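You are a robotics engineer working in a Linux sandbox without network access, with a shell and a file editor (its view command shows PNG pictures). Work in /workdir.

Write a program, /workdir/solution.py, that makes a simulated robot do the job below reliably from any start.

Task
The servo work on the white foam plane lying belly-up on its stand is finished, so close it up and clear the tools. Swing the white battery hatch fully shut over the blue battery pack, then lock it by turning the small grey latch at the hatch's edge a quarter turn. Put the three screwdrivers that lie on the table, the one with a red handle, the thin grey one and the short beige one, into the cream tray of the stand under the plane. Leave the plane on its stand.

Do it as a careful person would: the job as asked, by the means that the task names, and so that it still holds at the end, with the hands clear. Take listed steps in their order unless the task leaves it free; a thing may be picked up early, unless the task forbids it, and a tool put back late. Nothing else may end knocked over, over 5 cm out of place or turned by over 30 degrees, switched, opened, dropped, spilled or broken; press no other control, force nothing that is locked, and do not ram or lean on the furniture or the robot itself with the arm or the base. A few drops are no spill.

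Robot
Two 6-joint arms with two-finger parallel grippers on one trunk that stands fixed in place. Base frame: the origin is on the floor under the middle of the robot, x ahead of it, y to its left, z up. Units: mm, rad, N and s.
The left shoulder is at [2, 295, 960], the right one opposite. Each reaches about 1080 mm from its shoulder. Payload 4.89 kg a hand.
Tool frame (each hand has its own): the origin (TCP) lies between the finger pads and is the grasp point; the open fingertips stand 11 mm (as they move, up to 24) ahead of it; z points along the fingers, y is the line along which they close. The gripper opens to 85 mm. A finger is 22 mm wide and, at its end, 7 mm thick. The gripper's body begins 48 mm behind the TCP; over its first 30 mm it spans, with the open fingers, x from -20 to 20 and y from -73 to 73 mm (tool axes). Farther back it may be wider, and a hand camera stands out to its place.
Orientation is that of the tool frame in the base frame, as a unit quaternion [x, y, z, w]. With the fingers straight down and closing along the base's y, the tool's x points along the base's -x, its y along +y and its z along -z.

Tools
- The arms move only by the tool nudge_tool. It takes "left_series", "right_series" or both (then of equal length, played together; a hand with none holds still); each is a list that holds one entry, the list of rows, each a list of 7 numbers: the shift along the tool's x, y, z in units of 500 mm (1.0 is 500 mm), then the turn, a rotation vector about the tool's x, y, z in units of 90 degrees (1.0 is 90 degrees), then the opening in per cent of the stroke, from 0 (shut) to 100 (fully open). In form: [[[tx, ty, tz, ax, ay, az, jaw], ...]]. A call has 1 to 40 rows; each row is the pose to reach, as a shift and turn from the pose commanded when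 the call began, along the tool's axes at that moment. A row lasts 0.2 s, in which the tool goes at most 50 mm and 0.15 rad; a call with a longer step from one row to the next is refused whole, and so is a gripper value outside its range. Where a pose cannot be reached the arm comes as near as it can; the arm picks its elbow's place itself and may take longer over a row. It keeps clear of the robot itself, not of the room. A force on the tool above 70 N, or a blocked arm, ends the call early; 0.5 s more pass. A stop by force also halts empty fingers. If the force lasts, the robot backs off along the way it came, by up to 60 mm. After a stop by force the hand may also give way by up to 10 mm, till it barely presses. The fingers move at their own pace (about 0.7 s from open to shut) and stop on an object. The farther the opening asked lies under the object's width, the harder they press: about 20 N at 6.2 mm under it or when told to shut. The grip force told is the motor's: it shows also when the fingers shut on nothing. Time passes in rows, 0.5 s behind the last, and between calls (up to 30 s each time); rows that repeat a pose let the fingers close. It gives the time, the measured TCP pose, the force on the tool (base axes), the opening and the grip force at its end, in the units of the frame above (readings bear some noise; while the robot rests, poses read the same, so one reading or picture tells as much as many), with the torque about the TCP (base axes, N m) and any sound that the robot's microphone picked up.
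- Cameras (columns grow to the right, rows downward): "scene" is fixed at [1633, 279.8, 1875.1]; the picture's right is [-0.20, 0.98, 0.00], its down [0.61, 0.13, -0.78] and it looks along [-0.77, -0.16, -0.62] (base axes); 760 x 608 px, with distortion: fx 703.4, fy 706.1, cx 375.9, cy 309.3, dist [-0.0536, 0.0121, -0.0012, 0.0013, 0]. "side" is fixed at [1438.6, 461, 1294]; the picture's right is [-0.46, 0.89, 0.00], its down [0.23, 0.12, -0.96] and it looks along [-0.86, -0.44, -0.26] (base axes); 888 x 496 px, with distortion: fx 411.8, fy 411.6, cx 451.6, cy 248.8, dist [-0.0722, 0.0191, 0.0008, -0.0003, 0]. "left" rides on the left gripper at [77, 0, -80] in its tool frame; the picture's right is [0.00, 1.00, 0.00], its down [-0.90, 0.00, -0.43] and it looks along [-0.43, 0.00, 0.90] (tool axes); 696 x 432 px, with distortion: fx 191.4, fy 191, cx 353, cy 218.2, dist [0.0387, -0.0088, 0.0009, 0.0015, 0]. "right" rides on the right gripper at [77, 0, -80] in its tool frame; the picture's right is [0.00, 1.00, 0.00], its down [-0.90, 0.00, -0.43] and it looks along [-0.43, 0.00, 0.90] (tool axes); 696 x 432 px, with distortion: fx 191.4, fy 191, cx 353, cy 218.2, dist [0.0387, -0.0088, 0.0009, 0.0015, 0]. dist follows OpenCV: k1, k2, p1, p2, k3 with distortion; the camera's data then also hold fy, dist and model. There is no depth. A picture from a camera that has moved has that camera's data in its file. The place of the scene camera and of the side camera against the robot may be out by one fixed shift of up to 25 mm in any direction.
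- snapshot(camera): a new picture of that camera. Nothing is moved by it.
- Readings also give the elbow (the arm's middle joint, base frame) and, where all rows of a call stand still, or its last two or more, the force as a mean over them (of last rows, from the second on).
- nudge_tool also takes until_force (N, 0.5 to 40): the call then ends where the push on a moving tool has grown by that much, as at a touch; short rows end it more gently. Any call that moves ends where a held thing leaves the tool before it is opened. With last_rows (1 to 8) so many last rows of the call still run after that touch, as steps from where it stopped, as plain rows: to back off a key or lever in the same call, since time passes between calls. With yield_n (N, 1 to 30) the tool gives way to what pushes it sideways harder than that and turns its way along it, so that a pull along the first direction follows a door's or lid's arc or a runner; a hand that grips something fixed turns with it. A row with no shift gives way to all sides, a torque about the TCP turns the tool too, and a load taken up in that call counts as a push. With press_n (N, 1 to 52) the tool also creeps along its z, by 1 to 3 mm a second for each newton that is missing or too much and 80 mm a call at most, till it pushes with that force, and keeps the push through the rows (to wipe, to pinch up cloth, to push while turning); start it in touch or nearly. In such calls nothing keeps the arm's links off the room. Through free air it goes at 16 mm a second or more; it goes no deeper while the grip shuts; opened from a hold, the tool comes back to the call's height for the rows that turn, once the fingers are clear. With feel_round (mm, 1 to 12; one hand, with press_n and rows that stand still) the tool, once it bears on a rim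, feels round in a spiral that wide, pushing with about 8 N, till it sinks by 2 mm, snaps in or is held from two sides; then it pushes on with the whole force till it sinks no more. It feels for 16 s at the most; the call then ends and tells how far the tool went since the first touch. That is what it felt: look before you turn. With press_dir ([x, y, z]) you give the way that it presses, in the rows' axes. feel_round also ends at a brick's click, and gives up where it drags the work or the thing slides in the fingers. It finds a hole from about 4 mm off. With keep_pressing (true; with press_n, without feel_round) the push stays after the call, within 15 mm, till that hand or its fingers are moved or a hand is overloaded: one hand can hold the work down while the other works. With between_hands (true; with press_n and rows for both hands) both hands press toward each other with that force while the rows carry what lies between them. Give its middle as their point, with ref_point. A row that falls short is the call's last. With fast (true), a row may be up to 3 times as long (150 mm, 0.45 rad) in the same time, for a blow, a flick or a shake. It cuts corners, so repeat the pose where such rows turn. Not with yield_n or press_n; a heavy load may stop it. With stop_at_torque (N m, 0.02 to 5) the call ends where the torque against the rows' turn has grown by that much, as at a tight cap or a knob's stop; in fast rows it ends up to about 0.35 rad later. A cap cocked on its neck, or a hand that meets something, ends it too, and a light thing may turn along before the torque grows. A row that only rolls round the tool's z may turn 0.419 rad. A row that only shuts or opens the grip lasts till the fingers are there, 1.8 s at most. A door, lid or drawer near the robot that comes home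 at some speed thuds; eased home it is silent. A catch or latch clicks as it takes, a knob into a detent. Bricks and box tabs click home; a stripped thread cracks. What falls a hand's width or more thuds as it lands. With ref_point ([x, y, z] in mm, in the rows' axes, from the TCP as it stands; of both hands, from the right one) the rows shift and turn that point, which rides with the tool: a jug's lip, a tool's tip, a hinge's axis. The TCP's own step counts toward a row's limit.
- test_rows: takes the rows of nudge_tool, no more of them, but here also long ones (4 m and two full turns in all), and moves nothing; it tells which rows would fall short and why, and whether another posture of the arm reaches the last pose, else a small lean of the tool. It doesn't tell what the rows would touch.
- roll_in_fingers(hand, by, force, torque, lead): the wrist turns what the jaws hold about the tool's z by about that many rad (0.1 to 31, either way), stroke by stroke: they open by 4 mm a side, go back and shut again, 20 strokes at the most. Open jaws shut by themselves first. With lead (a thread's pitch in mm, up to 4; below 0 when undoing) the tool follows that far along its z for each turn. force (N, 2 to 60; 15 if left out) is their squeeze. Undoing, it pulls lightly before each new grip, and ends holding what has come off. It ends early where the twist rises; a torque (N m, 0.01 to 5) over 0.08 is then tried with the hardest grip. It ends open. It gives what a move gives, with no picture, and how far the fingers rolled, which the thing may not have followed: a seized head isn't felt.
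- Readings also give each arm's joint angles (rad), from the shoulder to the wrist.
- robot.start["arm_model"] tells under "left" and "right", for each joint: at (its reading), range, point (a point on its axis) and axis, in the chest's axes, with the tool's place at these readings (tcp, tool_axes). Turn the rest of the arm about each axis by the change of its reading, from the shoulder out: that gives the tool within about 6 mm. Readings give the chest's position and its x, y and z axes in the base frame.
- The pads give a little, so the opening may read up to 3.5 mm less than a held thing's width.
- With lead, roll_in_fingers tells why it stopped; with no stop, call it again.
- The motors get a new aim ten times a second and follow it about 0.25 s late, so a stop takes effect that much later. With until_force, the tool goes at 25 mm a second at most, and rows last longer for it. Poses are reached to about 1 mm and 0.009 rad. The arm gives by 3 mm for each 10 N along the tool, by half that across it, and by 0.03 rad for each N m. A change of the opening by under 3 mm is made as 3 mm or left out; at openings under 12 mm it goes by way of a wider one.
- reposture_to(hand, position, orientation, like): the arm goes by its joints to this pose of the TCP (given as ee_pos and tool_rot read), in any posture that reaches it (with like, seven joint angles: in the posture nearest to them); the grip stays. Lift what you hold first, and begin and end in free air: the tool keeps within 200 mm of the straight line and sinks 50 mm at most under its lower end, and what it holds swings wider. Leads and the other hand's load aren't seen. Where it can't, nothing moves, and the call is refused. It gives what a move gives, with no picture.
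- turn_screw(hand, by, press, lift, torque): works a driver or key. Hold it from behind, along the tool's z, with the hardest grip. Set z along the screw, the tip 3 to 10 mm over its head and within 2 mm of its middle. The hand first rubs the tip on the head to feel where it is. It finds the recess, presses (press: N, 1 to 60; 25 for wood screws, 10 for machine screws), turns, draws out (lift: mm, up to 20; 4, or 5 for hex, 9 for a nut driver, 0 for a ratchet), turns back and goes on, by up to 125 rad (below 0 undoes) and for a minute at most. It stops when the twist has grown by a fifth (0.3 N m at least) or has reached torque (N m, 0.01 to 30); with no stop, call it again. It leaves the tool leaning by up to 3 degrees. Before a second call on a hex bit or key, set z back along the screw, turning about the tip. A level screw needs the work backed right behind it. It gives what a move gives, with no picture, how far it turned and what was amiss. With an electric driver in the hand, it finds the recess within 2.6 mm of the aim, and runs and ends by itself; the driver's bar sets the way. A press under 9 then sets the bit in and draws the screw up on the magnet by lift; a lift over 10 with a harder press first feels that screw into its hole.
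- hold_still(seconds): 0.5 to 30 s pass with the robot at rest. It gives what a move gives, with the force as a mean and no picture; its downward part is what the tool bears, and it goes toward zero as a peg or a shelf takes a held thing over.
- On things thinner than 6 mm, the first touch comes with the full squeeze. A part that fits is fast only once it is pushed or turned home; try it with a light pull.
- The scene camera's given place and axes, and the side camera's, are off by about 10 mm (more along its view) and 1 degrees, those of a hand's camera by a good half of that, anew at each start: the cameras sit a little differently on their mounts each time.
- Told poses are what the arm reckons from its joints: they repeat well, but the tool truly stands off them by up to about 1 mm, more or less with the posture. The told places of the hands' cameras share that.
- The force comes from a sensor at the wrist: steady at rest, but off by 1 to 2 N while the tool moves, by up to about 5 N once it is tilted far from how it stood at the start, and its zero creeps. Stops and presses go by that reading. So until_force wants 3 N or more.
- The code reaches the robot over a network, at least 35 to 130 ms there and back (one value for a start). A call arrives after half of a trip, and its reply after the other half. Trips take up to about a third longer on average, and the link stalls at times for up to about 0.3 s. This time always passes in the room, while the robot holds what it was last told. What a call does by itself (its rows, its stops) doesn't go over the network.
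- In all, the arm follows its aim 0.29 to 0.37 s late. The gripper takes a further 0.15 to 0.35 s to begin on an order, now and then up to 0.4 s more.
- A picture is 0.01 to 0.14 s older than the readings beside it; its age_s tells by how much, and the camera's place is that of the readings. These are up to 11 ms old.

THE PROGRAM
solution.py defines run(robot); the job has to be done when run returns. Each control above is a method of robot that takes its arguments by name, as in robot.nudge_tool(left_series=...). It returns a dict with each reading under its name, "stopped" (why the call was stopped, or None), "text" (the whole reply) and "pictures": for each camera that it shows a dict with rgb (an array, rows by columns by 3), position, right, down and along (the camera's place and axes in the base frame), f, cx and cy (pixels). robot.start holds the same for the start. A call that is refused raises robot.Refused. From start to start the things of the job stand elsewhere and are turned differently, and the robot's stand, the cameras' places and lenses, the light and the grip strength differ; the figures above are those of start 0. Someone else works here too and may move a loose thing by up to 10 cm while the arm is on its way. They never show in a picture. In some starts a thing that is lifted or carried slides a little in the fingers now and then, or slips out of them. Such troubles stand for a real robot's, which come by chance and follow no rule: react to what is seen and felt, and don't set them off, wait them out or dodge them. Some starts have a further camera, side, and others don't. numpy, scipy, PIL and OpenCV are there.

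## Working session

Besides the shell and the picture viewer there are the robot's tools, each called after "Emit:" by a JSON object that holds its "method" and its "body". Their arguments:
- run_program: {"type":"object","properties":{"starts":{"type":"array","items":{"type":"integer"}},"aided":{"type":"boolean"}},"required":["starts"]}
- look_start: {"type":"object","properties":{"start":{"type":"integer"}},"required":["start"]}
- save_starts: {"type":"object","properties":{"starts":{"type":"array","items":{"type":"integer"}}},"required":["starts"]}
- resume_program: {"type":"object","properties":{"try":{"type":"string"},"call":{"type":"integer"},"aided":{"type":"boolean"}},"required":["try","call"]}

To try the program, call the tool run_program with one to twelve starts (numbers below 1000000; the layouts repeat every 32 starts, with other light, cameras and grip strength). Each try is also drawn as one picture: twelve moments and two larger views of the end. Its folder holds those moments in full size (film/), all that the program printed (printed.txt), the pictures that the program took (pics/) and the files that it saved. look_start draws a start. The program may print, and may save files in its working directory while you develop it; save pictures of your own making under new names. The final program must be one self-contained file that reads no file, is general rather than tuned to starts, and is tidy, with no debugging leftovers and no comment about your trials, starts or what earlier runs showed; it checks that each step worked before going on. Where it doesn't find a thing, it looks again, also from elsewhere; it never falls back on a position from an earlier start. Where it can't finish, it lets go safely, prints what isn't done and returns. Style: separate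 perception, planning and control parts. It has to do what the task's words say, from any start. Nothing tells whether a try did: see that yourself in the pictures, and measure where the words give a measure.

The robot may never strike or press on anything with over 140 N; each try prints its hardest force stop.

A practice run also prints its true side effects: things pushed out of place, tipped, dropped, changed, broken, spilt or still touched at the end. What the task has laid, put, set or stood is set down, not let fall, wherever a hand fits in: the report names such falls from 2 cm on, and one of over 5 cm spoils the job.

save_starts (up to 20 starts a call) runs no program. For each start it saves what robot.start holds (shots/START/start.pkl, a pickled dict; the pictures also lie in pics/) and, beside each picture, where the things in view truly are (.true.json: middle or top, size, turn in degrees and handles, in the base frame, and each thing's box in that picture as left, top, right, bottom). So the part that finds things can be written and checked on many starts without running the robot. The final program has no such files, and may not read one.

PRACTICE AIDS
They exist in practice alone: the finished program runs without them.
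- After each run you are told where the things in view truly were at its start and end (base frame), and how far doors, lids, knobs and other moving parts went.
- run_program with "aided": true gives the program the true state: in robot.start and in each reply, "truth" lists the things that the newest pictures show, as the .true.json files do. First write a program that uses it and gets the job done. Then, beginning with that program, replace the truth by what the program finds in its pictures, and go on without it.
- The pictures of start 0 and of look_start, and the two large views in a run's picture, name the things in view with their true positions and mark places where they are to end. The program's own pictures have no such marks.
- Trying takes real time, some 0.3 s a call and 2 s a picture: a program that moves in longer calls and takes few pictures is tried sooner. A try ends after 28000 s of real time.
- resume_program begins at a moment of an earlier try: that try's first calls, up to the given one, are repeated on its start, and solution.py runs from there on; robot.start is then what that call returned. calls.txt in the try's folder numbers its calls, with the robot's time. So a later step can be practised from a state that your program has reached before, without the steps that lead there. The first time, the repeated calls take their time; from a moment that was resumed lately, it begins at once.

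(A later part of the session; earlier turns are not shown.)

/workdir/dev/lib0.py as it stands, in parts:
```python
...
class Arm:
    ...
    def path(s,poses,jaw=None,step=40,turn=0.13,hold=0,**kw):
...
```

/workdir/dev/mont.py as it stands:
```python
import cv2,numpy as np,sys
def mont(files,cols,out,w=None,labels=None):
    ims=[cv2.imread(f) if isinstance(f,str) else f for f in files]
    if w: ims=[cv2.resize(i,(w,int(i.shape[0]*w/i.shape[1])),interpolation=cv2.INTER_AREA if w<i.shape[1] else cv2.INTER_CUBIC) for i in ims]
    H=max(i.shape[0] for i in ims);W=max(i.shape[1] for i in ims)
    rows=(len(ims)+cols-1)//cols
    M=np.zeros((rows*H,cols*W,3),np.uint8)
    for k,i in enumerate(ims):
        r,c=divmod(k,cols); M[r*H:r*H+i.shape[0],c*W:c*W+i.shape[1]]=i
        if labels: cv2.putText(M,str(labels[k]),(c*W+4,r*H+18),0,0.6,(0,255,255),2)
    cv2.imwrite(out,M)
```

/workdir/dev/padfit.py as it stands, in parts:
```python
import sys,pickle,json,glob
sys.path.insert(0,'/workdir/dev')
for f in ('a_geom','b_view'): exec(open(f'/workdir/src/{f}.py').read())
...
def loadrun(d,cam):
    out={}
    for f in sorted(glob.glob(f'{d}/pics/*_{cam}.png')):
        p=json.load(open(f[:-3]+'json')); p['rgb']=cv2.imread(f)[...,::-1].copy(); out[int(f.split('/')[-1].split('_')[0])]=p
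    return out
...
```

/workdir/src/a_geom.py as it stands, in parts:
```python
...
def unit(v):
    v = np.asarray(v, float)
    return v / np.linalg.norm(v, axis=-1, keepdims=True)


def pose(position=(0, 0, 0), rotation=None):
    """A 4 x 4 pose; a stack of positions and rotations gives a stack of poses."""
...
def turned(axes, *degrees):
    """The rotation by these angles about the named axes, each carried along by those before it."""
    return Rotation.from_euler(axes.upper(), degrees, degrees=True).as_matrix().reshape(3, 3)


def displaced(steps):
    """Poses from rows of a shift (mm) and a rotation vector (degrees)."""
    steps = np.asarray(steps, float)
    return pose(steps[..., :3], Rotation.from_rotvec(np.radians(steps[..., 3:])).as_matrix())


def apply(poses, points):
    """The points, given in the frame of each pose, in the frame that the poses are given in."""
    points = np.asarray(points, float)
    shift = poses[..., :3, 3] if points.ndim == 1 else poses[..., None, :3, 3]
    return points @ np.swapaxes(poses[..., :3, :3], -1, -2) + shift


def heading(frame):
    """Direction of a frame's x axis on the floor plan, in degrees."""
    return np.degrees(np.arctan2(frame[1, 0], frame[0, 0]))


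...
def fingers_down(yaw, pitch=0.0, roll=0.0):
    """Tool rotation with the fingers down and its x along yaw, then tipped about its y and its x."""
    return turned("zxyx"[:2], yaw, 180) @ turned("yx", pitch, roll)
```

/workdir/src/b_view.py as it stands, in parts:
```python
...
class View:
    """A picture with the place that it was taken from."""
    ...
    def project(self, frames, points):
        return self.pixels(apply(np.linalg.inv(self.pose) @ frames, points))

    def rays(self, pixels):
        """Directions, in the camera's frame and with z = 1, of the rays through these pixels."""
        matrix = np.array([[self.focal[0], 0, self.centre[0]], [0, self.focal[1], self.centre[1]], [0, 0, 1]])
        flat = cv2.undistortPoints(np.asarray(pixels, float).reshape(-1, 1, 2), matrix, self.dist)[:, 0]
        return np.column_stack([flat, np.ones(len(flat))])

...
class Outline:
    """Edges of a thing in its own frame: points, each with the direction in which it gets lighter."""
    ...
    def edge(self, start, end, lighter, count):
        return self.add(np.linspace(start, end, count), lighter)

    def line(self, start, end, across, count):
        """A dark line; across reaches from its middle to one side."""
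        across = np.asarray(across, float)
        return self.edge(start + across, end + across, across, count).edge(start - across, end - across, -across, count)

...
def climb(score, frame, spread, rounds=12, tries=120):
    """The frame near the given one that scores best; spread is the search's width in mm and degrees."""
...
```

```bash
cd /workdir; cat > src/c_calib.py <<'E'


# ======================================================================== perception: the hand camera's mount

TOLD_MOUNT = pose((77, 0, -80.4), turned("yz", -25.47, 90))     # the camera in the tool frame, as told
PAD_TIP = 11.0                                                  # open fingertips, ahead of the TCP


def pad_outline(opening):
    """The silhouette of both open finger pads as the hand's camera sees it, in the tool frame."""
    outline, half = Outline(), opening / 2
    for side in (1, -1):
        inner, outer = side * half, side * (half + 6.6)
        outline.edge((-11, inner, PAD_TIP - 32), (-11, inner, PAD_TIP - 5), (-1, -side, 0), 14)
        outline.edge((-6, inner, PAD_TIP), (6, inner, PAD_TIP), (0, -side / 2, 1), 8)
        outline.edge((11, outer, PAD_TIP - 9), (11, outer, PAD_TIP - 5), (1, side, 0), 4)
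        outline.edge((9.7, inner + side, PAD_TIP - 1.2), (9.7, outer - side, PAD_TIP - 1.2), (1, 0, 1), 6)
    return outline


def matched_rays(views):
    """Rays to the same spots of the room in pairs of views: (first view, second view, rays, rays)."""
    sift, found = cv2.SIFT_create(contrastThreshold=0.02, enable_precise_upscale=True), []
    for view in views:
        points, looks = sift.detectAndCompute(np.uint8(255 * (view.rgb.mean(axis=2) / 255) ** 0.7), None)
        if looks is not None and len(looks) > 20:
            found.append((view, np.array([p.pt for p in points]), np.sqrt(looks / looks.sum(axis=1, keepdims=True))))
    pairs = []
    for (one, at_one, looks_one), (two, at_two, looks_two) in itertools.combinations(found, 2):
        likeness = looks_one @ looks_two.T
        partner, gaps = likeness.argmax(axis=1), 1 - np.sort(likeness, axis=1)[:, -2:]
        keep = (likeness.argmax(axis=0)[partner] == np.arange(len(partner))) & (gaps[:, 1] < 0.64 * gaps[:, 0])
        keep &= np.linalg.norm(at_one - at_two[partner], axis=1) > 3
        if keep.sum() > 8 and np.linalg.norm(one.told[:3, 3] - two.told[:3, 3]) > 25:
            pairs.append((one, two, one.rays(at_one[keep]), two.rays(at_two[partner[keep]])))
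    return pairs


def ray_misses(pairs, correction):
    """By how many pixels matched rays miss each other if the camera sits off its told place by correction."""
    misses = []
    for one, two, rays_one, rays_two in pairs:
        step = np.linalg.inv(two.told @ correction) @ one.told @ correction
        essential = np.cross(step[:3, 3], step[:3, :3], axisb=0).T
        lines_two, lines_one = rays_one @ essential.T, rays_two @ essential
        size = np.sqrt((lines_two[:, :2] ** 2 + lines_one[:, :2] ** 2).sum(axis=1))
        misses.append(one.focal[0] * (rays_two * lines_two).sum(axis=1) / size)
    return np.concatenate(misses)


def find_mount(pictures, opening):
    """Where a hand's camera truly sits in the tool frame, from pictures taken with open fingers from several places.

    The pads, which stand still in the pictures, give its place; the room, which moves, gives its axes.
    """
    views = [View(picture) for picture in pictures]
    still = View(pictures[0])
    still.light, still.pose = np.mean([view.light for view in views], axis=0), np.eye(4)
    pads, pairs = pad_outline(opening), matched_rays(views)

    def fit_place(tool, spread):
        return climb(lambda frames: pads.score([still], frames, 0.5, 0.7, 0.5), tool, [spread] * 3 + [0] * 3)

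    def about_tips(angles):
        return pose((0, 0, PAD_TIP)) @ displaced([0, 0, 0, *angles]) @ pose((0, 0, -PAD_TIP))

    shifts = np.array(list(itertools.product(range(-24, 25, 2), range(-24, 25, 2), range(-34, 35, 2))), float)
    tools = np.array_split(np.linalg.inv(TOLD_MOUNT) @ pose(shifts), 4)
    scores = np.concatenate([pads.score([still], part, 2, 1.5) for part in tools])
    tool, score = fit_place(np.concatenate(tools)[scores.argmax()], 1.5)
    for softness in (2.0, 0.5) if pairs else ():
        def misses(angles):
            return np.r_[ray_misses(pairs, np.linalg.inv(tool @ about_tips(angles) @ TOLD_MOUNT)), angles]
        tool = tool @ about_tips(least_squares(misses, np.zeros(3), loss="cauchy", f_scale=softness).x)
        tool, score = fit_place(tool, 0.5)
    return np.linalg.inv(tool), score
E
cat > dev/common.py <<'E'
import sys,pickle,json,glob,time,os
sys.path.insert(0,'/workdir/dev')
for f in sorted(glob.glob('/workdir/src/[a-y]_*.py')): exec(compile(open(f).read(),f,'exec'))
from mont import mont
np.set_printoptions(suppress=True,linewidth=200,precision=2)
def loadrun(d,cam):
    out={}
    for f in sorted(glob.glob(f'{d}/pics/*_{cam}.png')):
        p=json.load(open(f[:-3]+'json')); p['rgb']=cv2.imread(f)[...,::-1].copy(); out[int(f.split('/')[-1].split('_')[0])]=p
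    return out
def mview(p,mount):
    v=View(p); v.pose=v.told@np.linalg.inv(TOLD_MOUNT)@mount; return v
def showmount(m):
    D=np.linalg.inv(TOLD_MOUNT)@m
    return np.r_[m[:3,3],np.degrees(Rotation.from_matrix(D[:3,:3]).as_rotvec())]
_y=unit([43,248,6]); _x=unit([0.984,-0.1735,-0.047]); _z=unit(np.cross(_x,_y)); _x=np.cross(_y,_z)
P6=pose([649.3,-89,1126],np.c_[_x,_y,_z])
def ortho(v,F,xr,yr,z,res,grid=None):
    xs=np.arange(xr[0],xr[1],res); ys=np.arange(yr[1],yr[0],-res)
    X,Y=np.meshgrid(xs,ys); u,w=v.project(F,np.c_[X.ravel(),Y.ravel(),np.full(X.size,z)])
    im=np.clip(cv2.remap(v.rgb[...,::-1].copy(),u.reshape(X.shape),w.reshape(X.shape),cv2.INTER_CUBIC),0,255).astype(np.uint8)
    if grid:
        o=im.copy()
        for g in np.arange(np.ceil(xr[0]/grid)*grid,xr[1],grid):
            c=int(round((g-xr[0])/res)); cv2.line(o,(c,0),(c,len(ys)),(0,200,0),1)
            for t in (im,o): cv2.putText(t,'%g'%g,(c+2,len(ys)-4),0,0.4,(0,0,255),1)
        for g in np.arange(np.ceil(yr[0]/grid)*grid,yr[1],grid):
            c=int(round((yr[1]-g)/res)); cv2.line(o,(0,c),(len(xs),c),(0,200,0),1)
            for t in (im,o): cv2.putText(t,'%g'%g,(2,c-2),0,0.4,(0,0,255),1)
        im=cv2.addWeighted(im,0.6,o,0.4,0)
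    return im
def draw(v,F,pts,k=2,col=(0,0,255),im=None,r=1):
    if im is None: im=cv2.resize(v.rgb[...,::-1].astype(np.uint8),None,fx=k,fy=k,interpolation=cv2.INTER_CUBIC)
    for u in zip(*v.project(F,pts)):
        if abs(u[0])<5000 and abs(u[1])<5000: cv2.circle(im,tuple(np.round((np.array(u)+.5)*k-.5).astype(int).tolist()),r,col,-1)
    return im
E
cat > dev/t.py <<'E'
from common import *
print(TOLD_MOUNT)
R=loadrun('runs/004_start6','right')
for ids in ([2,4,6,9,11,13,16,25,27],[2,6,13],[2,4,27],[50,52,61,63],[2,4,6]):
    t=time.time(); m,s=find_mount([R[i] for i in ids],85.3); print(ids,showmount(m),s,time.time()-t)
mr,s=find_mount([R[i] for i in [2,4,6,9,11,13,16,25,27]],85.3)
L=loadrun('runs/003_start6','left')
for ids in ([28,30,32,35,37,39],[28,30,35],[2,28,39],[32,35,39]):
    t=time.time(); m,s=find_mount([L[i] for i in ids],85.3); print(ids,showmount(m),s,time.time()-t)
ml,s=find_mount([L[i] for i in [28,30,32,35,37,39]],85.3)
pickle.dump((mr,ml),open('out/m6.pkl','wb'))
ids=[9,13,27,54,79,63]
mont([ortho(mview(R[i],mr),P6,(-45,25),(-45,45),0,0.125,10) for i in ids],3,'out/b.png',None,ids)
E
python3 dev/t.py
```

```text
[[  0.    -0.9   -0.43  77.  ]
 [  1.     0.     0.     0.  ]
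 [  0.    -0.43   0.9  -80.4 ]
 [  0.     0.     0.     1.  ]]
[2, 4, 6, 9, 11, 13, 16, 25, 27] [ 76.37   7.72 -63.07  -0.13   0.23  -0.36] 0.531053900718689 1.265277624130249
[2, 6, 13] [ 76.4    7.82 -63.    -0.15   0.22  -0.27] 0.521855354309082 0.45740246772766113
[2, 4, 27] [ 76.17   7.79 -63.26  -0.08   0.22  -0.3 ] 0.5411590337753296 0.4512355327606201
[50, 52, 61, 63] [ 76.48   8.29 -63.55  -0.09   0.05  -0.16] 0.4071767032146454 0.551393985748291
[2, 4, 6] [ 76.38   8.37 -62.82  -0.07  -0.31  -0.69] 0.6088094711303711 0.507763147354126
[28, 30, 32, 35, 37, 39] [ 78.21   2.24 -77.49   0.38   0.47  -0.08] 0.5009784698486328 0.8397219181060791
[28, 30, 35] [ 78.19   1.64 -77.62   0.38   0.64  -0.33] 0.4826297163963318 0.5015630722045898
[2, 28, 39] [ 78.01   3.24 -77.57   0.45   0.08   0.11] 0.5216695666313171 0.49802207946777344
[32, 35, 39] [ 78.13   2.48 -77.6    0.4    0.42   0.05] 0.5169337391853333 0.4933466911315918
```

View /workdir/out/b.png

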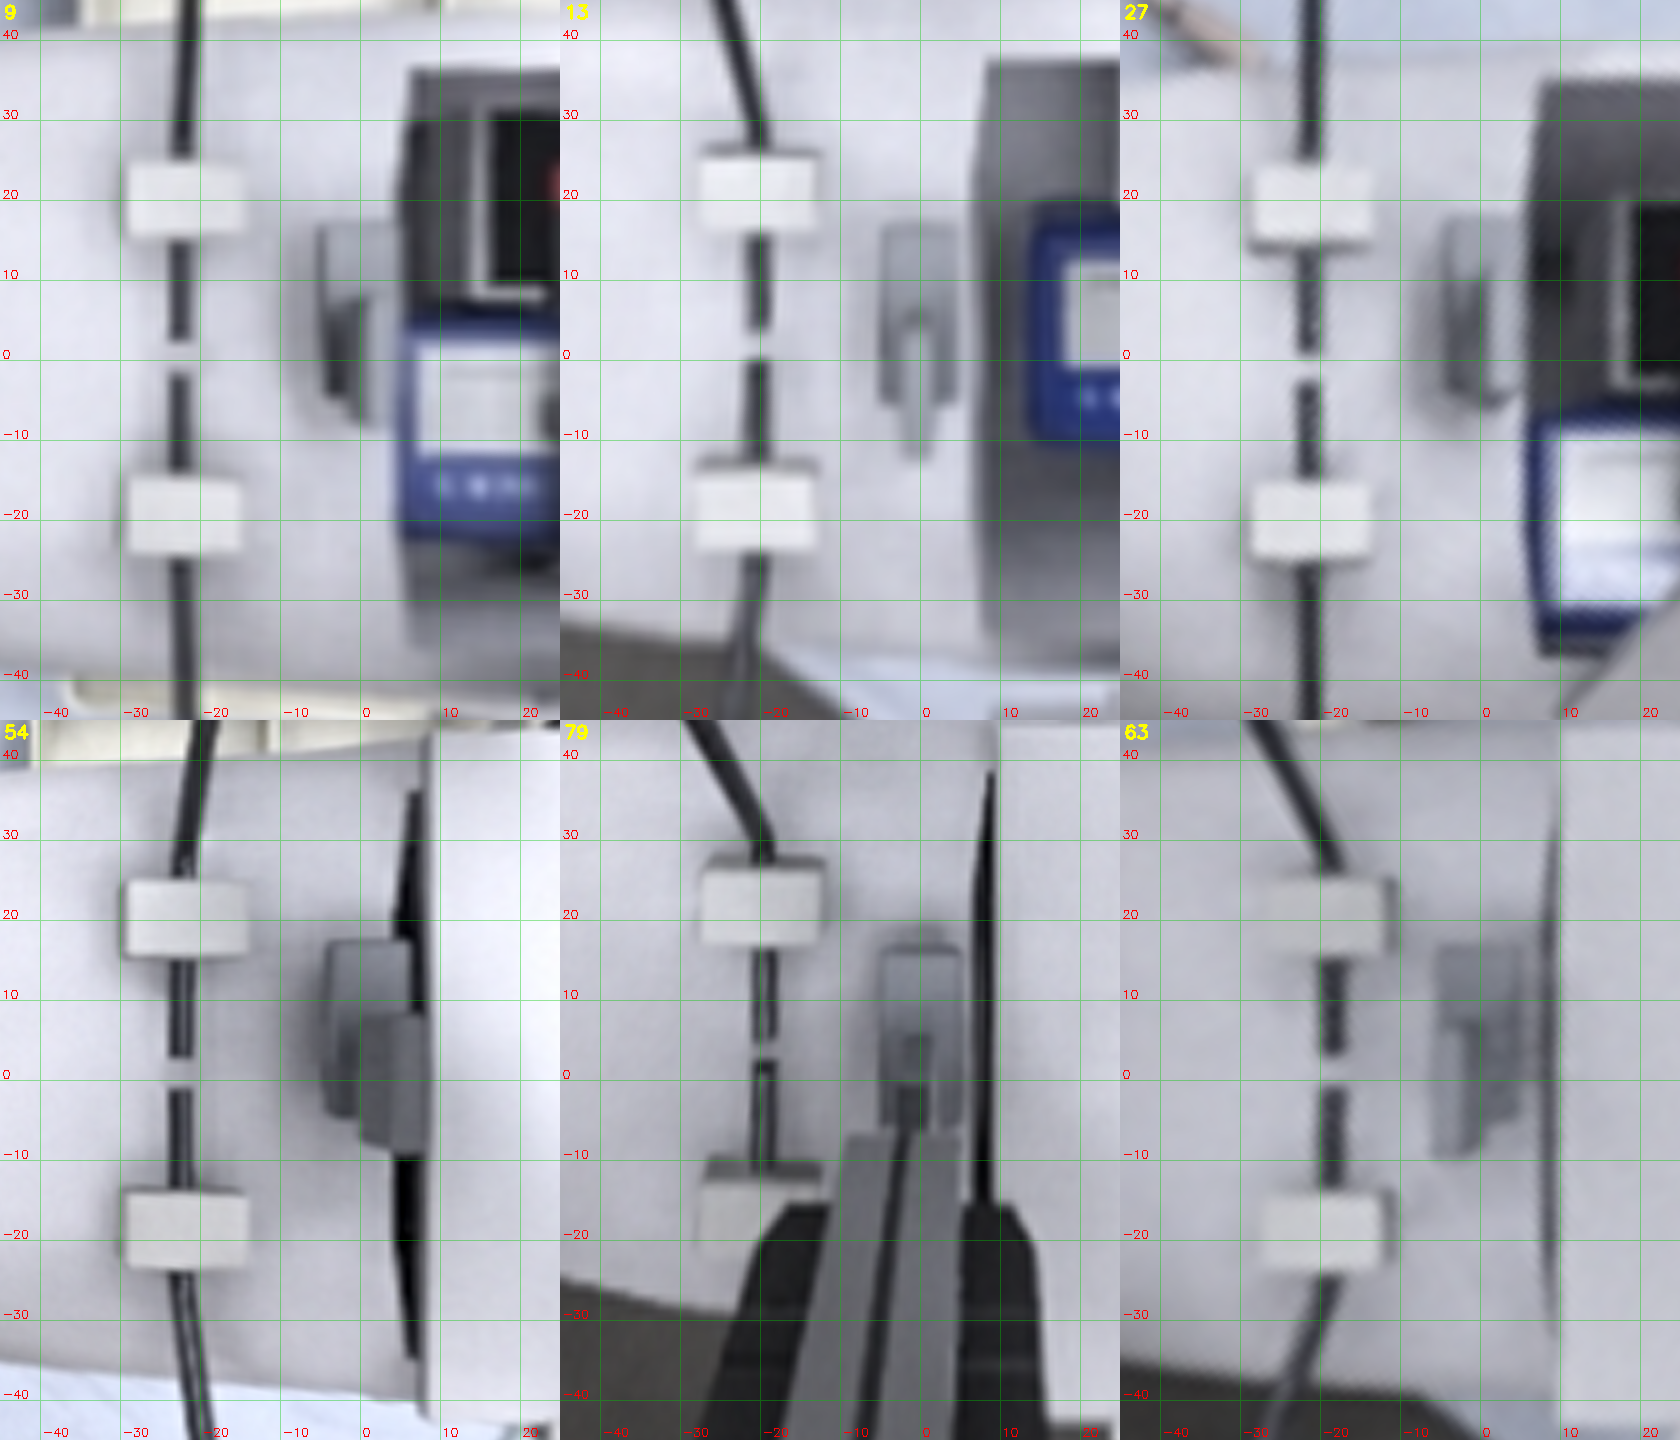

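```bash
cd /workdir; cat > dev/t.py <<'E'
from common import *
mr,ml=pickle.load(open('out/m6.pkl','rb'))
R=loadrun('runs/004_start6','right');L=loadrun('runs/003_start6','left')
a=ortho(mview(R[0],mr),P6,(-500,-250),(-230,230),-78,0.8,50)
b=ortho(mview(L[0],ml),P6,(-500,-250),(-230,230),-78,0.8,50)
TR=pose([741,-72,814],turned('z',-12))
c=ortho(mview(L[28],ml),TR,(-330,200),(-230,230),0,0.8,50)
d=ortho(mview(L[30],ml),TR,(-330,200),(-230,230),0,0.8,50)
cv2.imwrite('out/a.png',np.hstack([a,b,c,d]))
# side views
S=pickle.load(open('shots/9/start.pkl','rb'))
ims=[]
for s in (9,12,20):
  S=pickle.load(open(f'shots/{s}/start.pkl','rb'))
  ims.append(ortho(View(S['pictures']['scene']),P6@pose((0,0,0),turned('x',90)),(-500,370),(-400,120),-30,0.9,50))
ims.append(ortho(mview(L[28],ml),P6@pose((0,0,0),turned('x',90)),(-500,370),(-400,120),-45,0.9,50))
mont(ims,2,'out/b.png')
E
python3 dev/t.py
```

```text
(no output)
```

View /workdir/out/a.png

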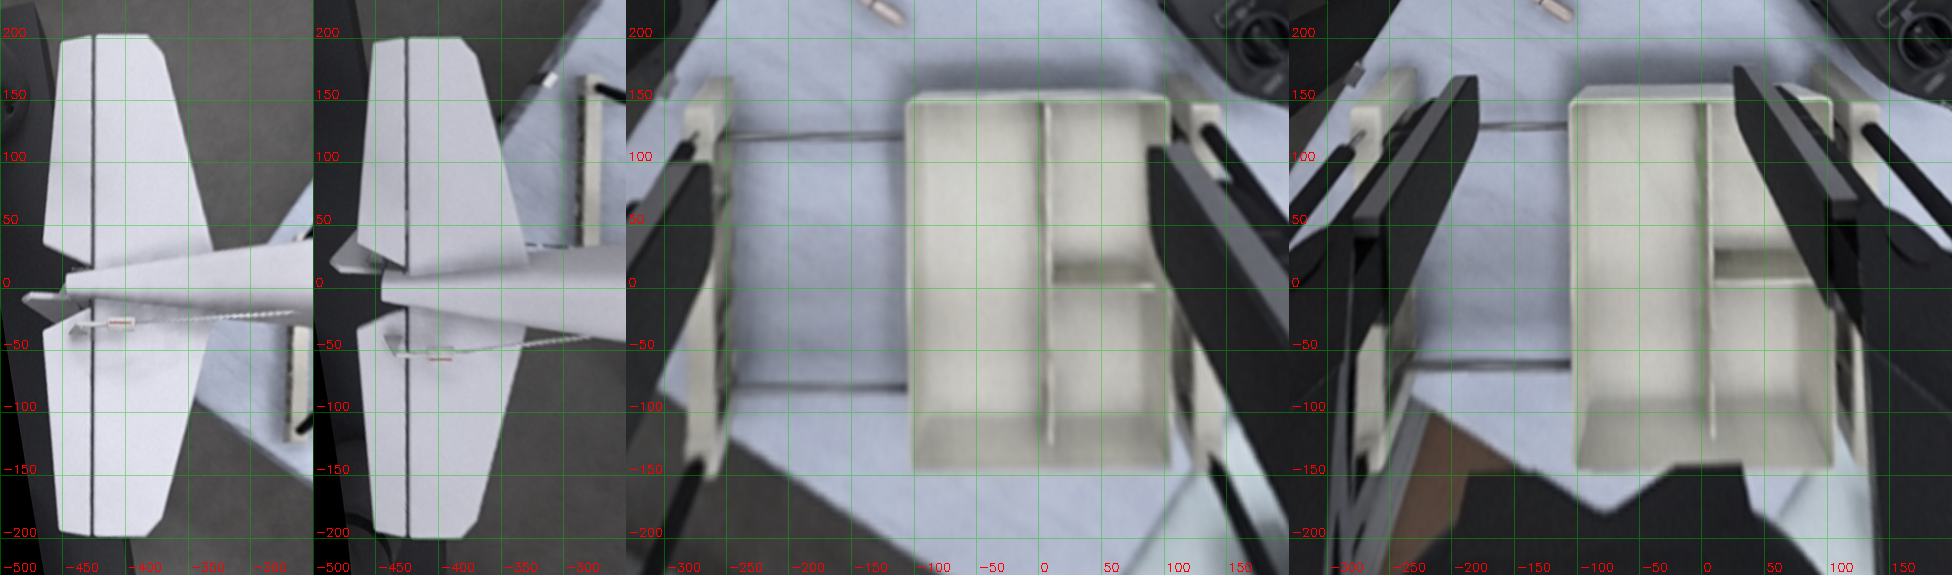

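View /workdir/out/b.png

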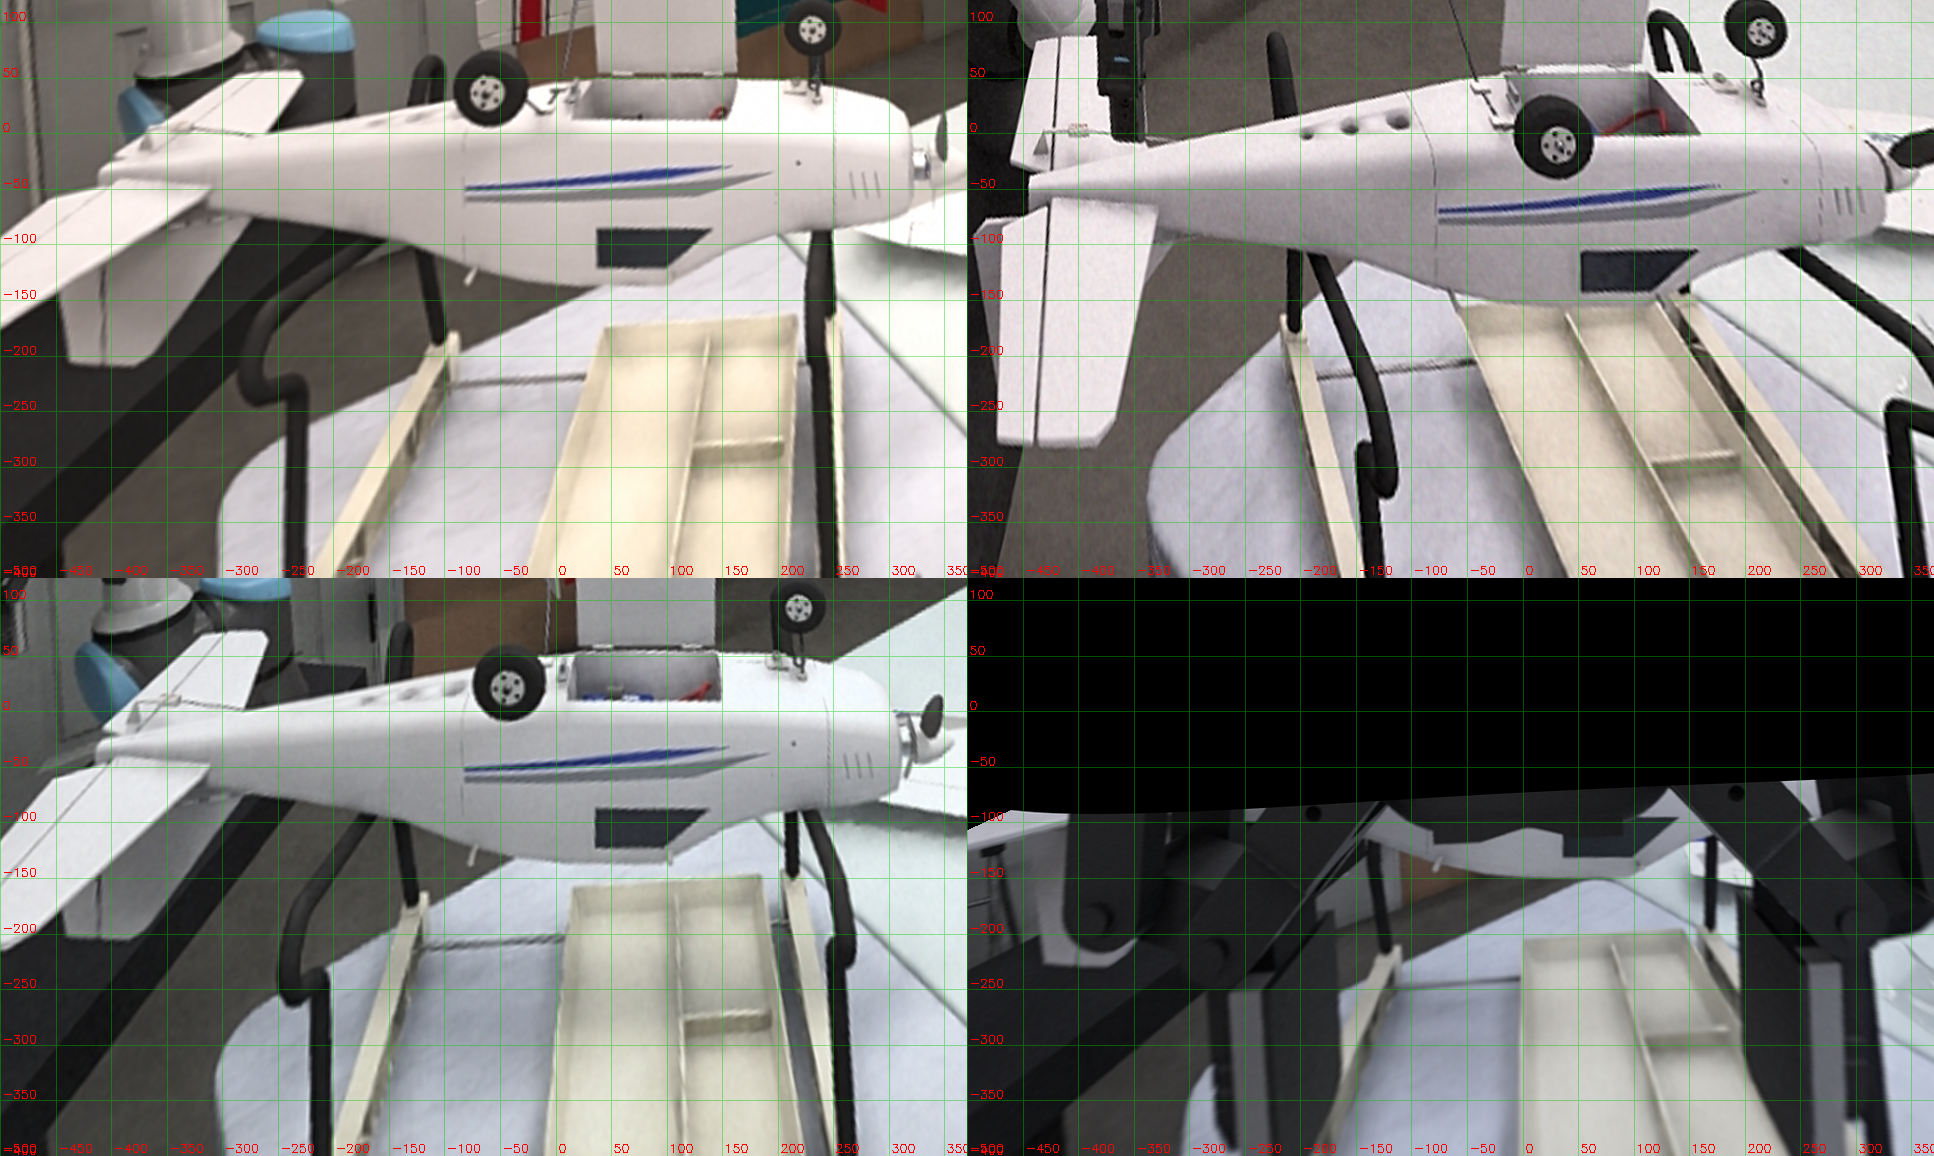

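```bash
cd /workdir; cat > dev/t.py <<'E'
from common import *
mr,ml=pickle.load(open('out/m6.pkl','rb'))
R=loadrun('runs/004_start6','right');L=loadrun('runs/003_start6','left')
TR=pose([741,-72,814],turned('z',-12))
YZ=pose((0,0,0),np.c_[[0,1,0],[0,0,1],[1,0,0]])
ims=[]
for v,x in ((mview(R[6],mr),-270),(mview(R[9],mr),-270),(mview(R[13],mr),-270),(mview(R[2],mr),130),(mview(R[4],mr),130),(mview(R[13],mr),130)):
    ims.append(ortho(v,TR@YZ,(-320,320),(-80,340),x,1,50))
for s in (10,14,7):
  S=pickle.load(open(f'shots/{s}/start.pkl','rb'))
  ims.append(ortho(View(S['pictures']['scene']),pose([705,-36,814],turned('z',-12))@YZ,(-320,320),(-80,340),130,1,50))
mont(ims,3,'out/a.png')
E
python3 dev/t.py
```

```text
(no output)
```

View /workdir/out/a.png

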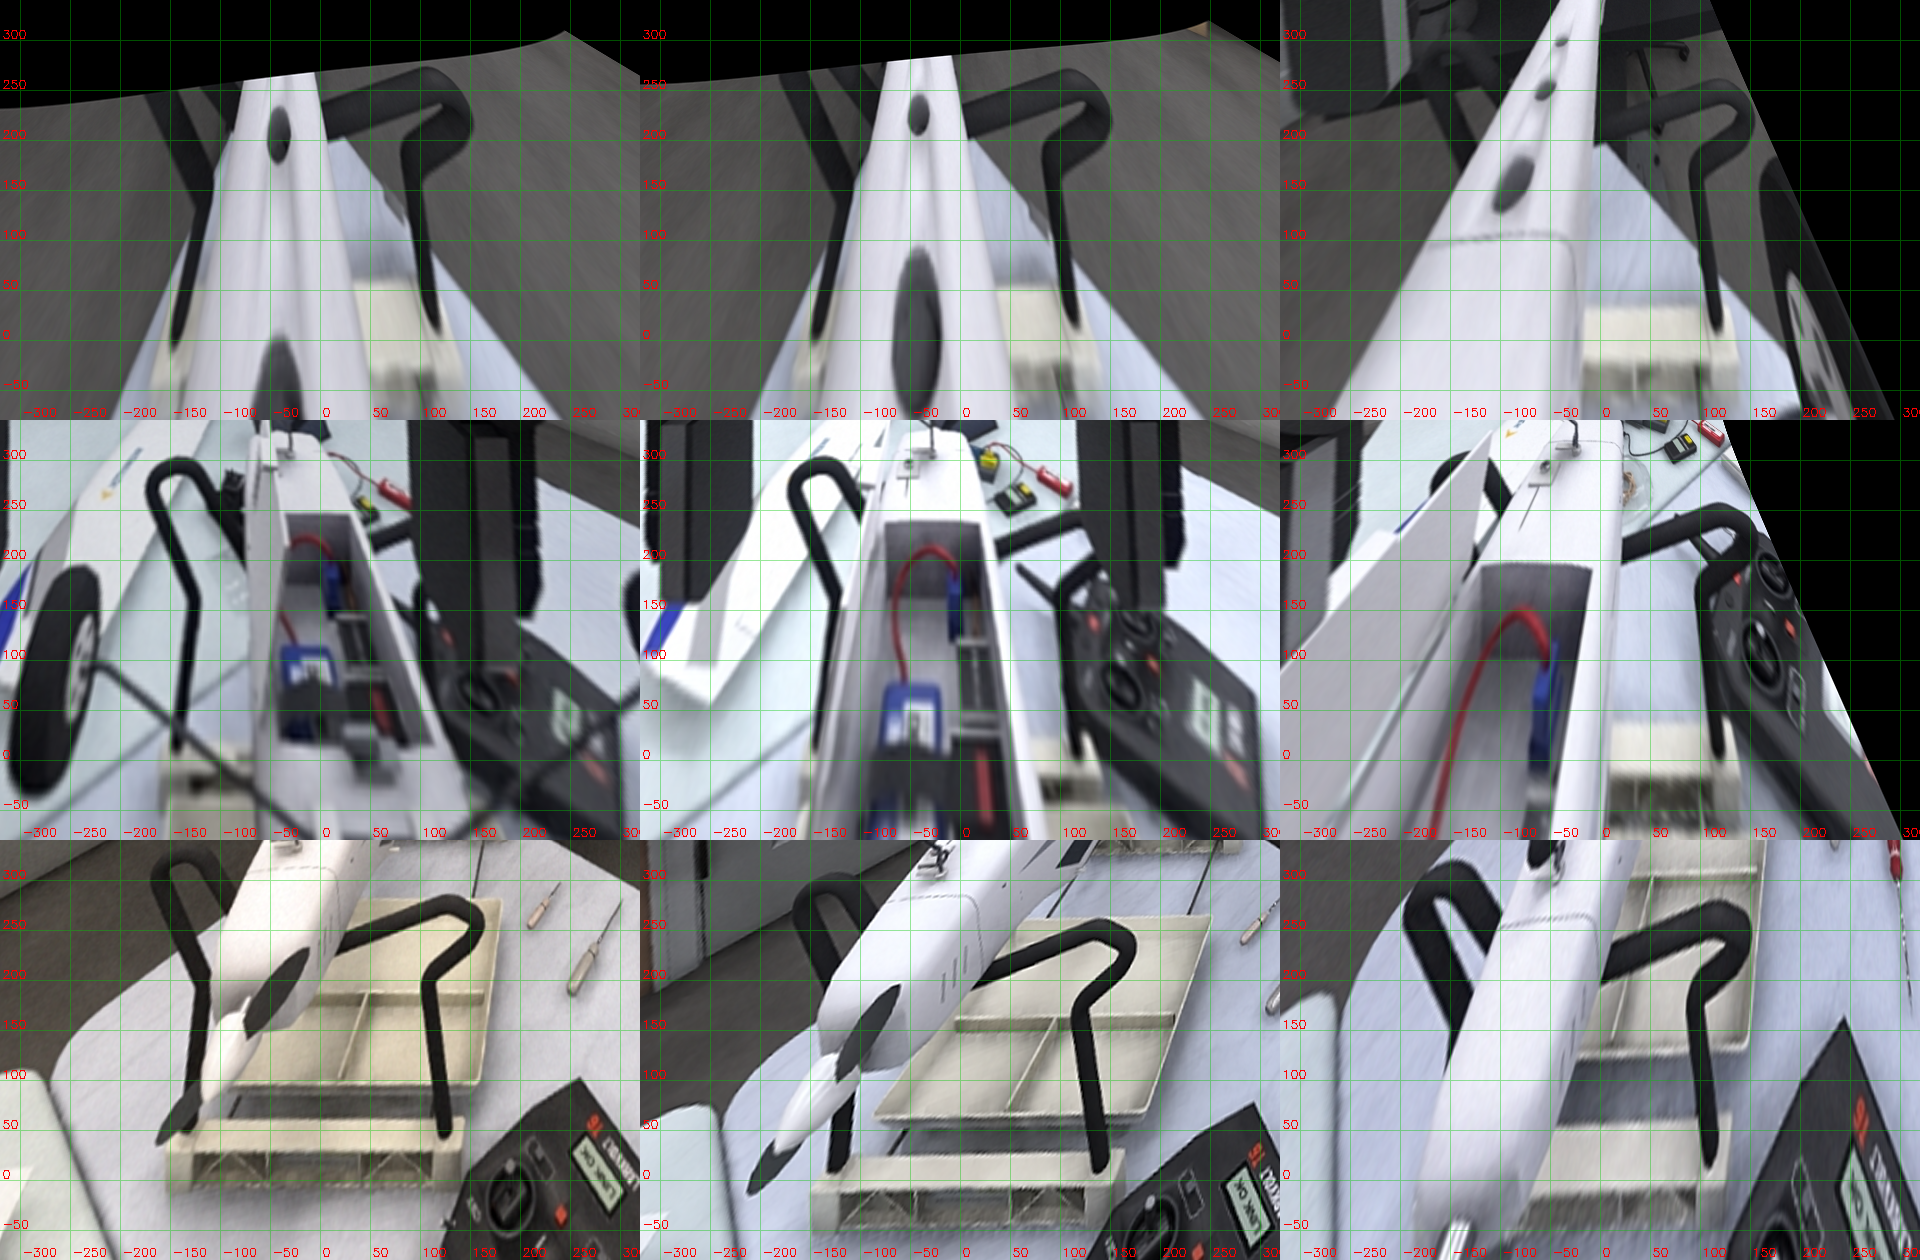

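```bash
cd /workdir; sed -i 's/turned("zxyx"\[:2\], yaw, 180) @ turned("yx", pitch, roll)/turned("zx", yaw, 180) @ turned("yx", pitch, roll)/' src/a_geom.py
cat > src/k_kin.py <<'E'


# ======================================================================== planning: the arm and the room it has

class ArmModel:
    """An arm's kinematics and bulk, from the description that the robot gives at the start."""

    HAND = [((0, 0, -262), (0, 0, -105), 44), ((0, -40, -62), (0, 40, -62), 26),
            ((40, 0, -110), (78, 0, -86), 24), ((-45, 0, -120), (-45, 0, -100), 25)]

    def __init__(self, start, side):
        model = start["arm_model"][side]
        chest = pose(start["chest position"], np.array(start["chest axes"]).T)
        self.moving = [i for i, axis in enumerate(model["axis"]) if np.linalg.norm(axis) > 0.5]
        self.points = apply(chest, np.array(model["point"])[self.moving])
        self.axes = unit(np.array(model["axis"])[self.moving] @ chest[:3, :3].T)
        self.rest = np.array(model["at"])[self.moving]
        self.low, self.high = (np.array(model["range"])[self.moving] + [0.06, -0.06]).T
        self.low[2] = 0.3                                           # keep the elbow bent
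        self.tool = chest @ pose(model["tcp"], np.array(model["tool_axes"]).T)
        self.spin = np.array([np.cross(np.eye(3), axis) for axis in self.axes])
        shoulder, elbow, wrist, knee = self.points[1:5]
        upper_end = elbow + self.axes[1] * ((shoulder - elbow) @ self.axes[1])
        hub = apply(self.tool, (0, 0, -242))
        capsules = [(1, shoulder, upper_end, 50), (2, upper_end, elbow, 58), (2, elbow, wrist, 42),
                    (3, wrist + 22 * unit(wrist - knee), knee, 43), (4, knee + 20 * unit(knee - hub), hub, 43)]
        capsules += [(5, apply(self.tool, a), apply(self.tool, b), radius) for a, b, radius in self.HAND]
        self.carriers = [c[0] for c in capsules]
        self.ends = np.array([c[1:3] for c in capsules])
        self.radii = np.array([c[3] for c in capsules], float)

    def links(self, joints):
        """How each link has moved from where it was at the start."""
        angles = (joints - self.rest)[:, None, None]
        turns = np.eye(3) + np.sin(angles) * self.spin + (1 - np.cos(angles)) * self.spin @ self.spin
        steps = pose(self.points - np.einsum("nij,nj->ni", turns, self.points), turns)
        return np.array(list(itertools.accumulate(steps, np.matmul)))

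    def solve(self, target, joints):
        """The joint angles next to the given ones that reach the target, or None."""
        for _ in range(25):
            links = self.links(joints)
            tool = links[-1] @ self.tool
            twist = Rotation.from_matrix(target[:3, :3] @ tool[:3, :3].T).as_rotvec()
            error = np.r_[(target[:3, 3] - tool[:3, 3]) / 300, twist]
            if np.abs(error).max() < 1e-3:
                return joints if np.all((joints > self.low) & (joints < self.high)) else None
            axes = np.einsum("nij,nj->ni", links[:, :3, :3], self.axes)
            points = np.einsum("nij,nj->ni", links[:, :3, :3], self.points) + links[:, :3, 3]
            jacobian = np.hstack([np.cross(axes, tool[:3, 3] - points) / 300, axes]).T
            step = jacobian.T @ np.linalg.solve(jacobian @ jacobian.T + 1e-4 * np.eye(6), error)
            joints = joints + step * min(1.0, 0.4 / np.abs(step).max())
        return None

    def gaps(self, joints, balls):
        """For each part of the arm, its distance from the nearest ball (rows of x, y, z and radius)."""
        ends = apply(self.links(joints)[self.carriers], self.ends)
        return capsule_gaps(ends[:, 0], ends[:, 1], balls).min(axis=1) - self.radii


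def capsule_gaps(starts, ends, balls):
    """Distances from each line segment to each ball's surface."""
    along = (ends - starts)[:, None]
    offsets = balls[None, :, :3] - starts[:, None]
    share = np.clip((offsets * along).sum(axis=2) / (along * along).sum(axis=2), 0, 1)
    return np.linalg.norm(offsets - share[..., None] * along, axis=2) - balls[:, 3]


def balls_along(corners, radius, spacing=12.0):
    """Balls in a row along a line with these corners."""
    corners = np.asarray(corners, float)
    rows = [np.linspace(a, b, int(np.linalg.norm(b - a) / spacing) + 2) for a, b in zip(corners, corners[1:])]
    centres = np.vstack(rows)
    return np.column_stack([centres, np.full(len(centres), radius)])


def placed(frame, balls):
    return np.column_stack([apply(frame, balls[:, :3]), balls[:, 3]])


def levelled(frame):
    return pose(frame[:3, 3], turned("z", heading(frame)))


def plane_bulk(plane):
    """Balls that fill the plane and its stand."""
    body = [balls_along([(-330, 0, -65), (-90, 0, -55)], 38, 25), balls_along([(-440, 0, -70), (-330, 0, -65)], 18),
            balls_along([(232, 0, 0), (228, 0, 65)], 28), balls_along([(290, 0, -70), (345, 0, -70)], 45, 25)]
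    for side in (1, -1):
        body += [balls_along([(-80, side * 26, z), (270, side * 26, z)], 26, 20) for z in (-28, -62, -96)]
        body += [balls_along([(-60, side * 24, -125), (110, side * 24, -130)], 26, 20),
                 balls_along([(-20, side * 25, -4), (-22, side * 115, 72)], 3),
                 balls_along([(-22 + 22 * np.cos(a), side * 126, 72 + 22 * np.sin(a)) for a in np.arange(8) * 0.9], 11),
                 balls_along([(-462, side * 35, -78), (-449, side * 196, -78), (-382, side * 198, -78),
                              (-370, side * 186, -78), (-333, side * 30, -78)], 5, 10),
                 balls_along([(-410, side * 30, -78), (-410, side * 190, -78)], 5, 20)]
    stand = []
    for x in (-182, 218):
        cradle = [(156, -305), (136, -147), (180, -97), (177, -72), (146, -62), (-18, -127), (-99, -20), (-124, -42),
                  (-87, -152), (-104, -305)]
        stand += [balls_along([(x, y, z) for y, z in cradle], 13), balls_along([(x, -105, -325), (x, 162, -325)], 21)]
    return np.vstack([placed(plane, np.vstack(body)), placed(levelled(plane) @ pose(rotation=turned("z", -2)), np.vstack(stand))])
E
cat > dev/t.py <<'E'
from common import *
mr,ml=pickle.load(open('out/m6.pkl','rb'))
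R=loadrun('runs/004_start6','right');L=loadrun('runs/003_start6','left')
TR=pose([741,-72,814],turned('z',-12))
print(np.linalg.inv(levelled(P6)@pose(rotation=turned('z',-2)))@TR)
B=plane_bulk(P6); print(len(B))
S=pickle.load(open(f'shots/6/start.pkl','rb'))
ims=[draw(v,np.eye(4),B[:,:3],1) for v in (mview(R[2],mr),mview(R[13],mr),mview(L[28],ml))]
A=ArmModel(S,'left')
v=View(loadrun('runs/003_start6','scene')[40]); q=np.array([0.056, 0.497, 1.443, 1.944, 1.574, 0.056])
im=draw(v,np.eye(4),B[:,:3],1); E=apply(A.links(q)[A.carriers],A.ends)
for e,r in zip(E,A.radii):
    for p in np.linspace(e[0],e[1],2): draw(v,np.eye(4),p[None],1,(0,255,0),im,2); u=v.project(np.eye(4),p[None]); cv2.circle(im,(int(u[0][0]),int(u[1][0])),int(r*v.focal[0]/((p-v.pose[:3,3])@v.pose[:3,2])),(0,255,0),1)
mont(ims+[im],2,'out/a.png',900)
for sh in ([0,0,0],[-35.4,35.4,0]):
    Bs=B.copy(); Bs[:,:3]+=sh; T=pose(sh)@TR
    print('shift',sh)
    for name,loc in (('long',(-50,90,-6)),('long-',(-76,85,-6)),('long+',(-24,85,-6)),('short',(56,115,-6))):
      for yaw,sg in ((90,-1),(270,1)):
        out=[]
        for lean in (0,10,20,30):
          for roll in (0,10):
            tgt=T@pose(loc,fingers_down(yaw,sg*lean,-sg*roll))
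            q0=np.array([0.3,0.6,1.4,2,1.57,-1.5 if yaw==90 else 1.7]); q=A.solve(tgt,q0)
            g=A.gaps(q,Bs) if q is not None else np.array([-99]); out.append(f'l{lean}r{roll}: {g.min():.0f}#{g.argmin()}')
        print(name,yaw,np.round(tgt[:3,2],2),' '.join(out))
    for p in ([660,146],[745,203],[800,274],[850,250],[960,335],[780,400]):
        out=[]
        for lean in (0,10,20):
            tgt=pose(np.r_[p,786]+sh,fingers_down(180,lean)); q=A.solve(tgt,np.array([0.1,0.6,1.4,2,1.57,0]))
            g=A.gaps(q,Bs) if q is not None else np.array([-99]); out.append(f'l{lean}: {g.min():.0f}#{g.argmin()}')
        print(p,np.round(tgt[:3,2],2),out)
E
python3 dev/t.py
```

```text
[[   1.      0.      0.     86.3 ]
 [  -0.      1.      0.     35.35]
 [   0.      0.      1.   -312.  ]
 [   0.      0.      0.      1.  ]]
569
shift [0, 0, 0]
long 90 [-0.27 -0.45 -0.85] l0r0: 26#5 l0r10: 14#0 l10r0: 38#0 l10r10: 20#0 l20r0: 39#0 l20r10: 24#0 l30r0: 38#0 l30r10: 26#0
long 270 [-0.27 -0.45 -0.85] l0r0: 26#5 l0r10: 15#0 l10r0: 38#0 l10r10: 20#0 l20r0: 39#0 l20r10: 24#0 l30r0: 38#0 l30r10: 26#0
long- 90 [-0.27 -0.45 -0.85] l0r0: 19#4 l0r10: 21#5 l10r0: 18#4 l10r10: 33#0 l20r0: 23#4 l20r10: 35#0 l30r0: 41#4 l30r10: 35#0
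long- 270 [-0.27 -0.45 -0.85] l0r0: 19#4 l0r10: 21#5 l10r0: 18#4 l10r10: 33#0 l20r0: 23#4 l20r10: 35#0 l30r0: 41#4 l30r10: 35#0
long+ 90 [-0.27 -0.45 -0.85] l0r0: 20#0 l0r10: -2#0 l10r0: 25#0 l10r10: 6#0 l20r0: 27#0 l20r10: 12#0 l30r0: 28#0 l30r10: 16#0
long+ 270 [-0.27 -0.45 -0.85] l0r0: 20#0 l0r10: -2#0 l10r0: 25#0 l10r10: 6#0 l20r0: 27#0 l20r10: 12#0 l30r0: 28#0 l30r10: 16#0
short 90 [-0.27 -0.45 -0.85] l0r0: -17#0 l0r10: -32#0 l10r0: -6#0 l10r10: -22#5 l20r0: 2#6 l20r10: -9#6 l30r0: 7#6 l30r10: -3#6
short 270 [-0.27 -0.45 -0.85] l0r0: -17#0 l0r10: -32#0 l10r0: -6#0 l10r10: -22#5 l20r0: 2#6 l20r10: -9#6 l30r0: 7#6 l30r10: -3#6
[660, 146] [-0.34  0.   -0.94] ['l0: 4#4', 'l10: 36#4', 'l20: 42#0']
[745, 203] [-0.34  0.   -0.94] ['l0: 48#0', 'l10: 39#0', 'l20: 30#0']
[800, 274] [-0.34  0.   -0.94] ['l0: 48#0', 'l10: 44#0', 'l20: 42#0']
[850, 250] [-0.34  0.   -0.94] ['l0: 37#0', 'l10: 37#0', 'l20: 44#0']
[960, 335] [-0.34  0.   -0.94] ['l0: 69#0', 'l10: -99#0', 'l20: -99#0']
[780, 400] [-0.34  0.   -0.94] ['l0: 71#0', 'l10: 69#0', 'l20: 67#0']
shift [-35.4, 35.4, 0]
long 90 [-0.27 -0.45 -0.85] l0r0: 21#0 l0r10: 5#0 l10r0: 19#0 l10r10: 6#0 l20r0: 16#0 l20r10: 5#0 l30r0: 13#0 l30r10: 4#0
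long 270 [-0.27 -0.45 -0.85] l0r0: 21#0 l0r10: 5#0 l10r0: 19#0 l10r10: 6#0 l20r0: 16#0 l20r10: 5#0 l30r0: 13#0 l30r10: 4#0
long- 90 [-0.27 -0.45 -0.85] l0r0: 18#4 l0r10: 17#0 l10r0: 17#4 l10r10: 16#0 l20r0: 22#4 l20r10: 14#0 l30r0: 20#0 l30r10: 11#0
long- 270 [-0.27 -0.45 -0.85] l0r0: 18#4 l0r10: 17#0 l10r0: 17#4 l10r10: 16#0 l20r0: 22#4 l20r10: 14#0 l30r0: 20#0 l30r10: 11#0
long+ 90 [-0.27 -0.45 -0.85] l0r0: 9#0 l0r10: -7#0 l10r0: 9#0 l10r10: -6#0 l20r0: 7#0 l20r10: -5#0 l30r0: 5#0 l30r10: -5#0
long+ 270 [-0.27 -0.45 -0.85] l0r0: 9#0 l0r10: -7#0 l10r0: 9#0 l10r10: -6#0 l20r0: 7#0 l20r10: -5#0 l30r0: 5#0 l30r10: -5#0
short 90 [-0.27 -0.45 -0.85] l0r0: -26#0 l0r10: -39#0 l10r0: -20#0 l10r10: -30#0 l20r0: -15#0 l20r10: -21#0 l30r0: -10#0 l30r10: -13#0
short 270 [-0.27 -0.45 -0.85] l0r0: -26#0 l0r10: -39#0 l10r0: -20#0 l10r10: -30#0 l20r0: -15#0 l20r10: -21#0 l30r0: -10#0 l30r10: -13#0
[660, 146] [-0.34  0.   -0.94] ['l0: -1#4', 'l10: 28#0', 'l20: 16#0']
[745, 203] [-0.34  0.   -0.94] ['l0: 17#0', 'l10: 11#0', 'l20: 4#0']
[800, 274] [-0.34  0.   -0.94] ['l0: 17#0', 'l10: 14#0', 'l20: 14#0']
[850, 250] [-0.34  0.   -0.94] ['l0: 9#0', 'l10: 10#0', 'l20: 14#0']
[960, 335] [-0.34  0.   -0.94] ['l0: 36#0', 'l10: 52#0', 'l20: -99#0']
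[780, 400] [-0.34  0.   -0.94] ['l0: 35#0', 'l10: 34#0', 'l20: 35#0']
```

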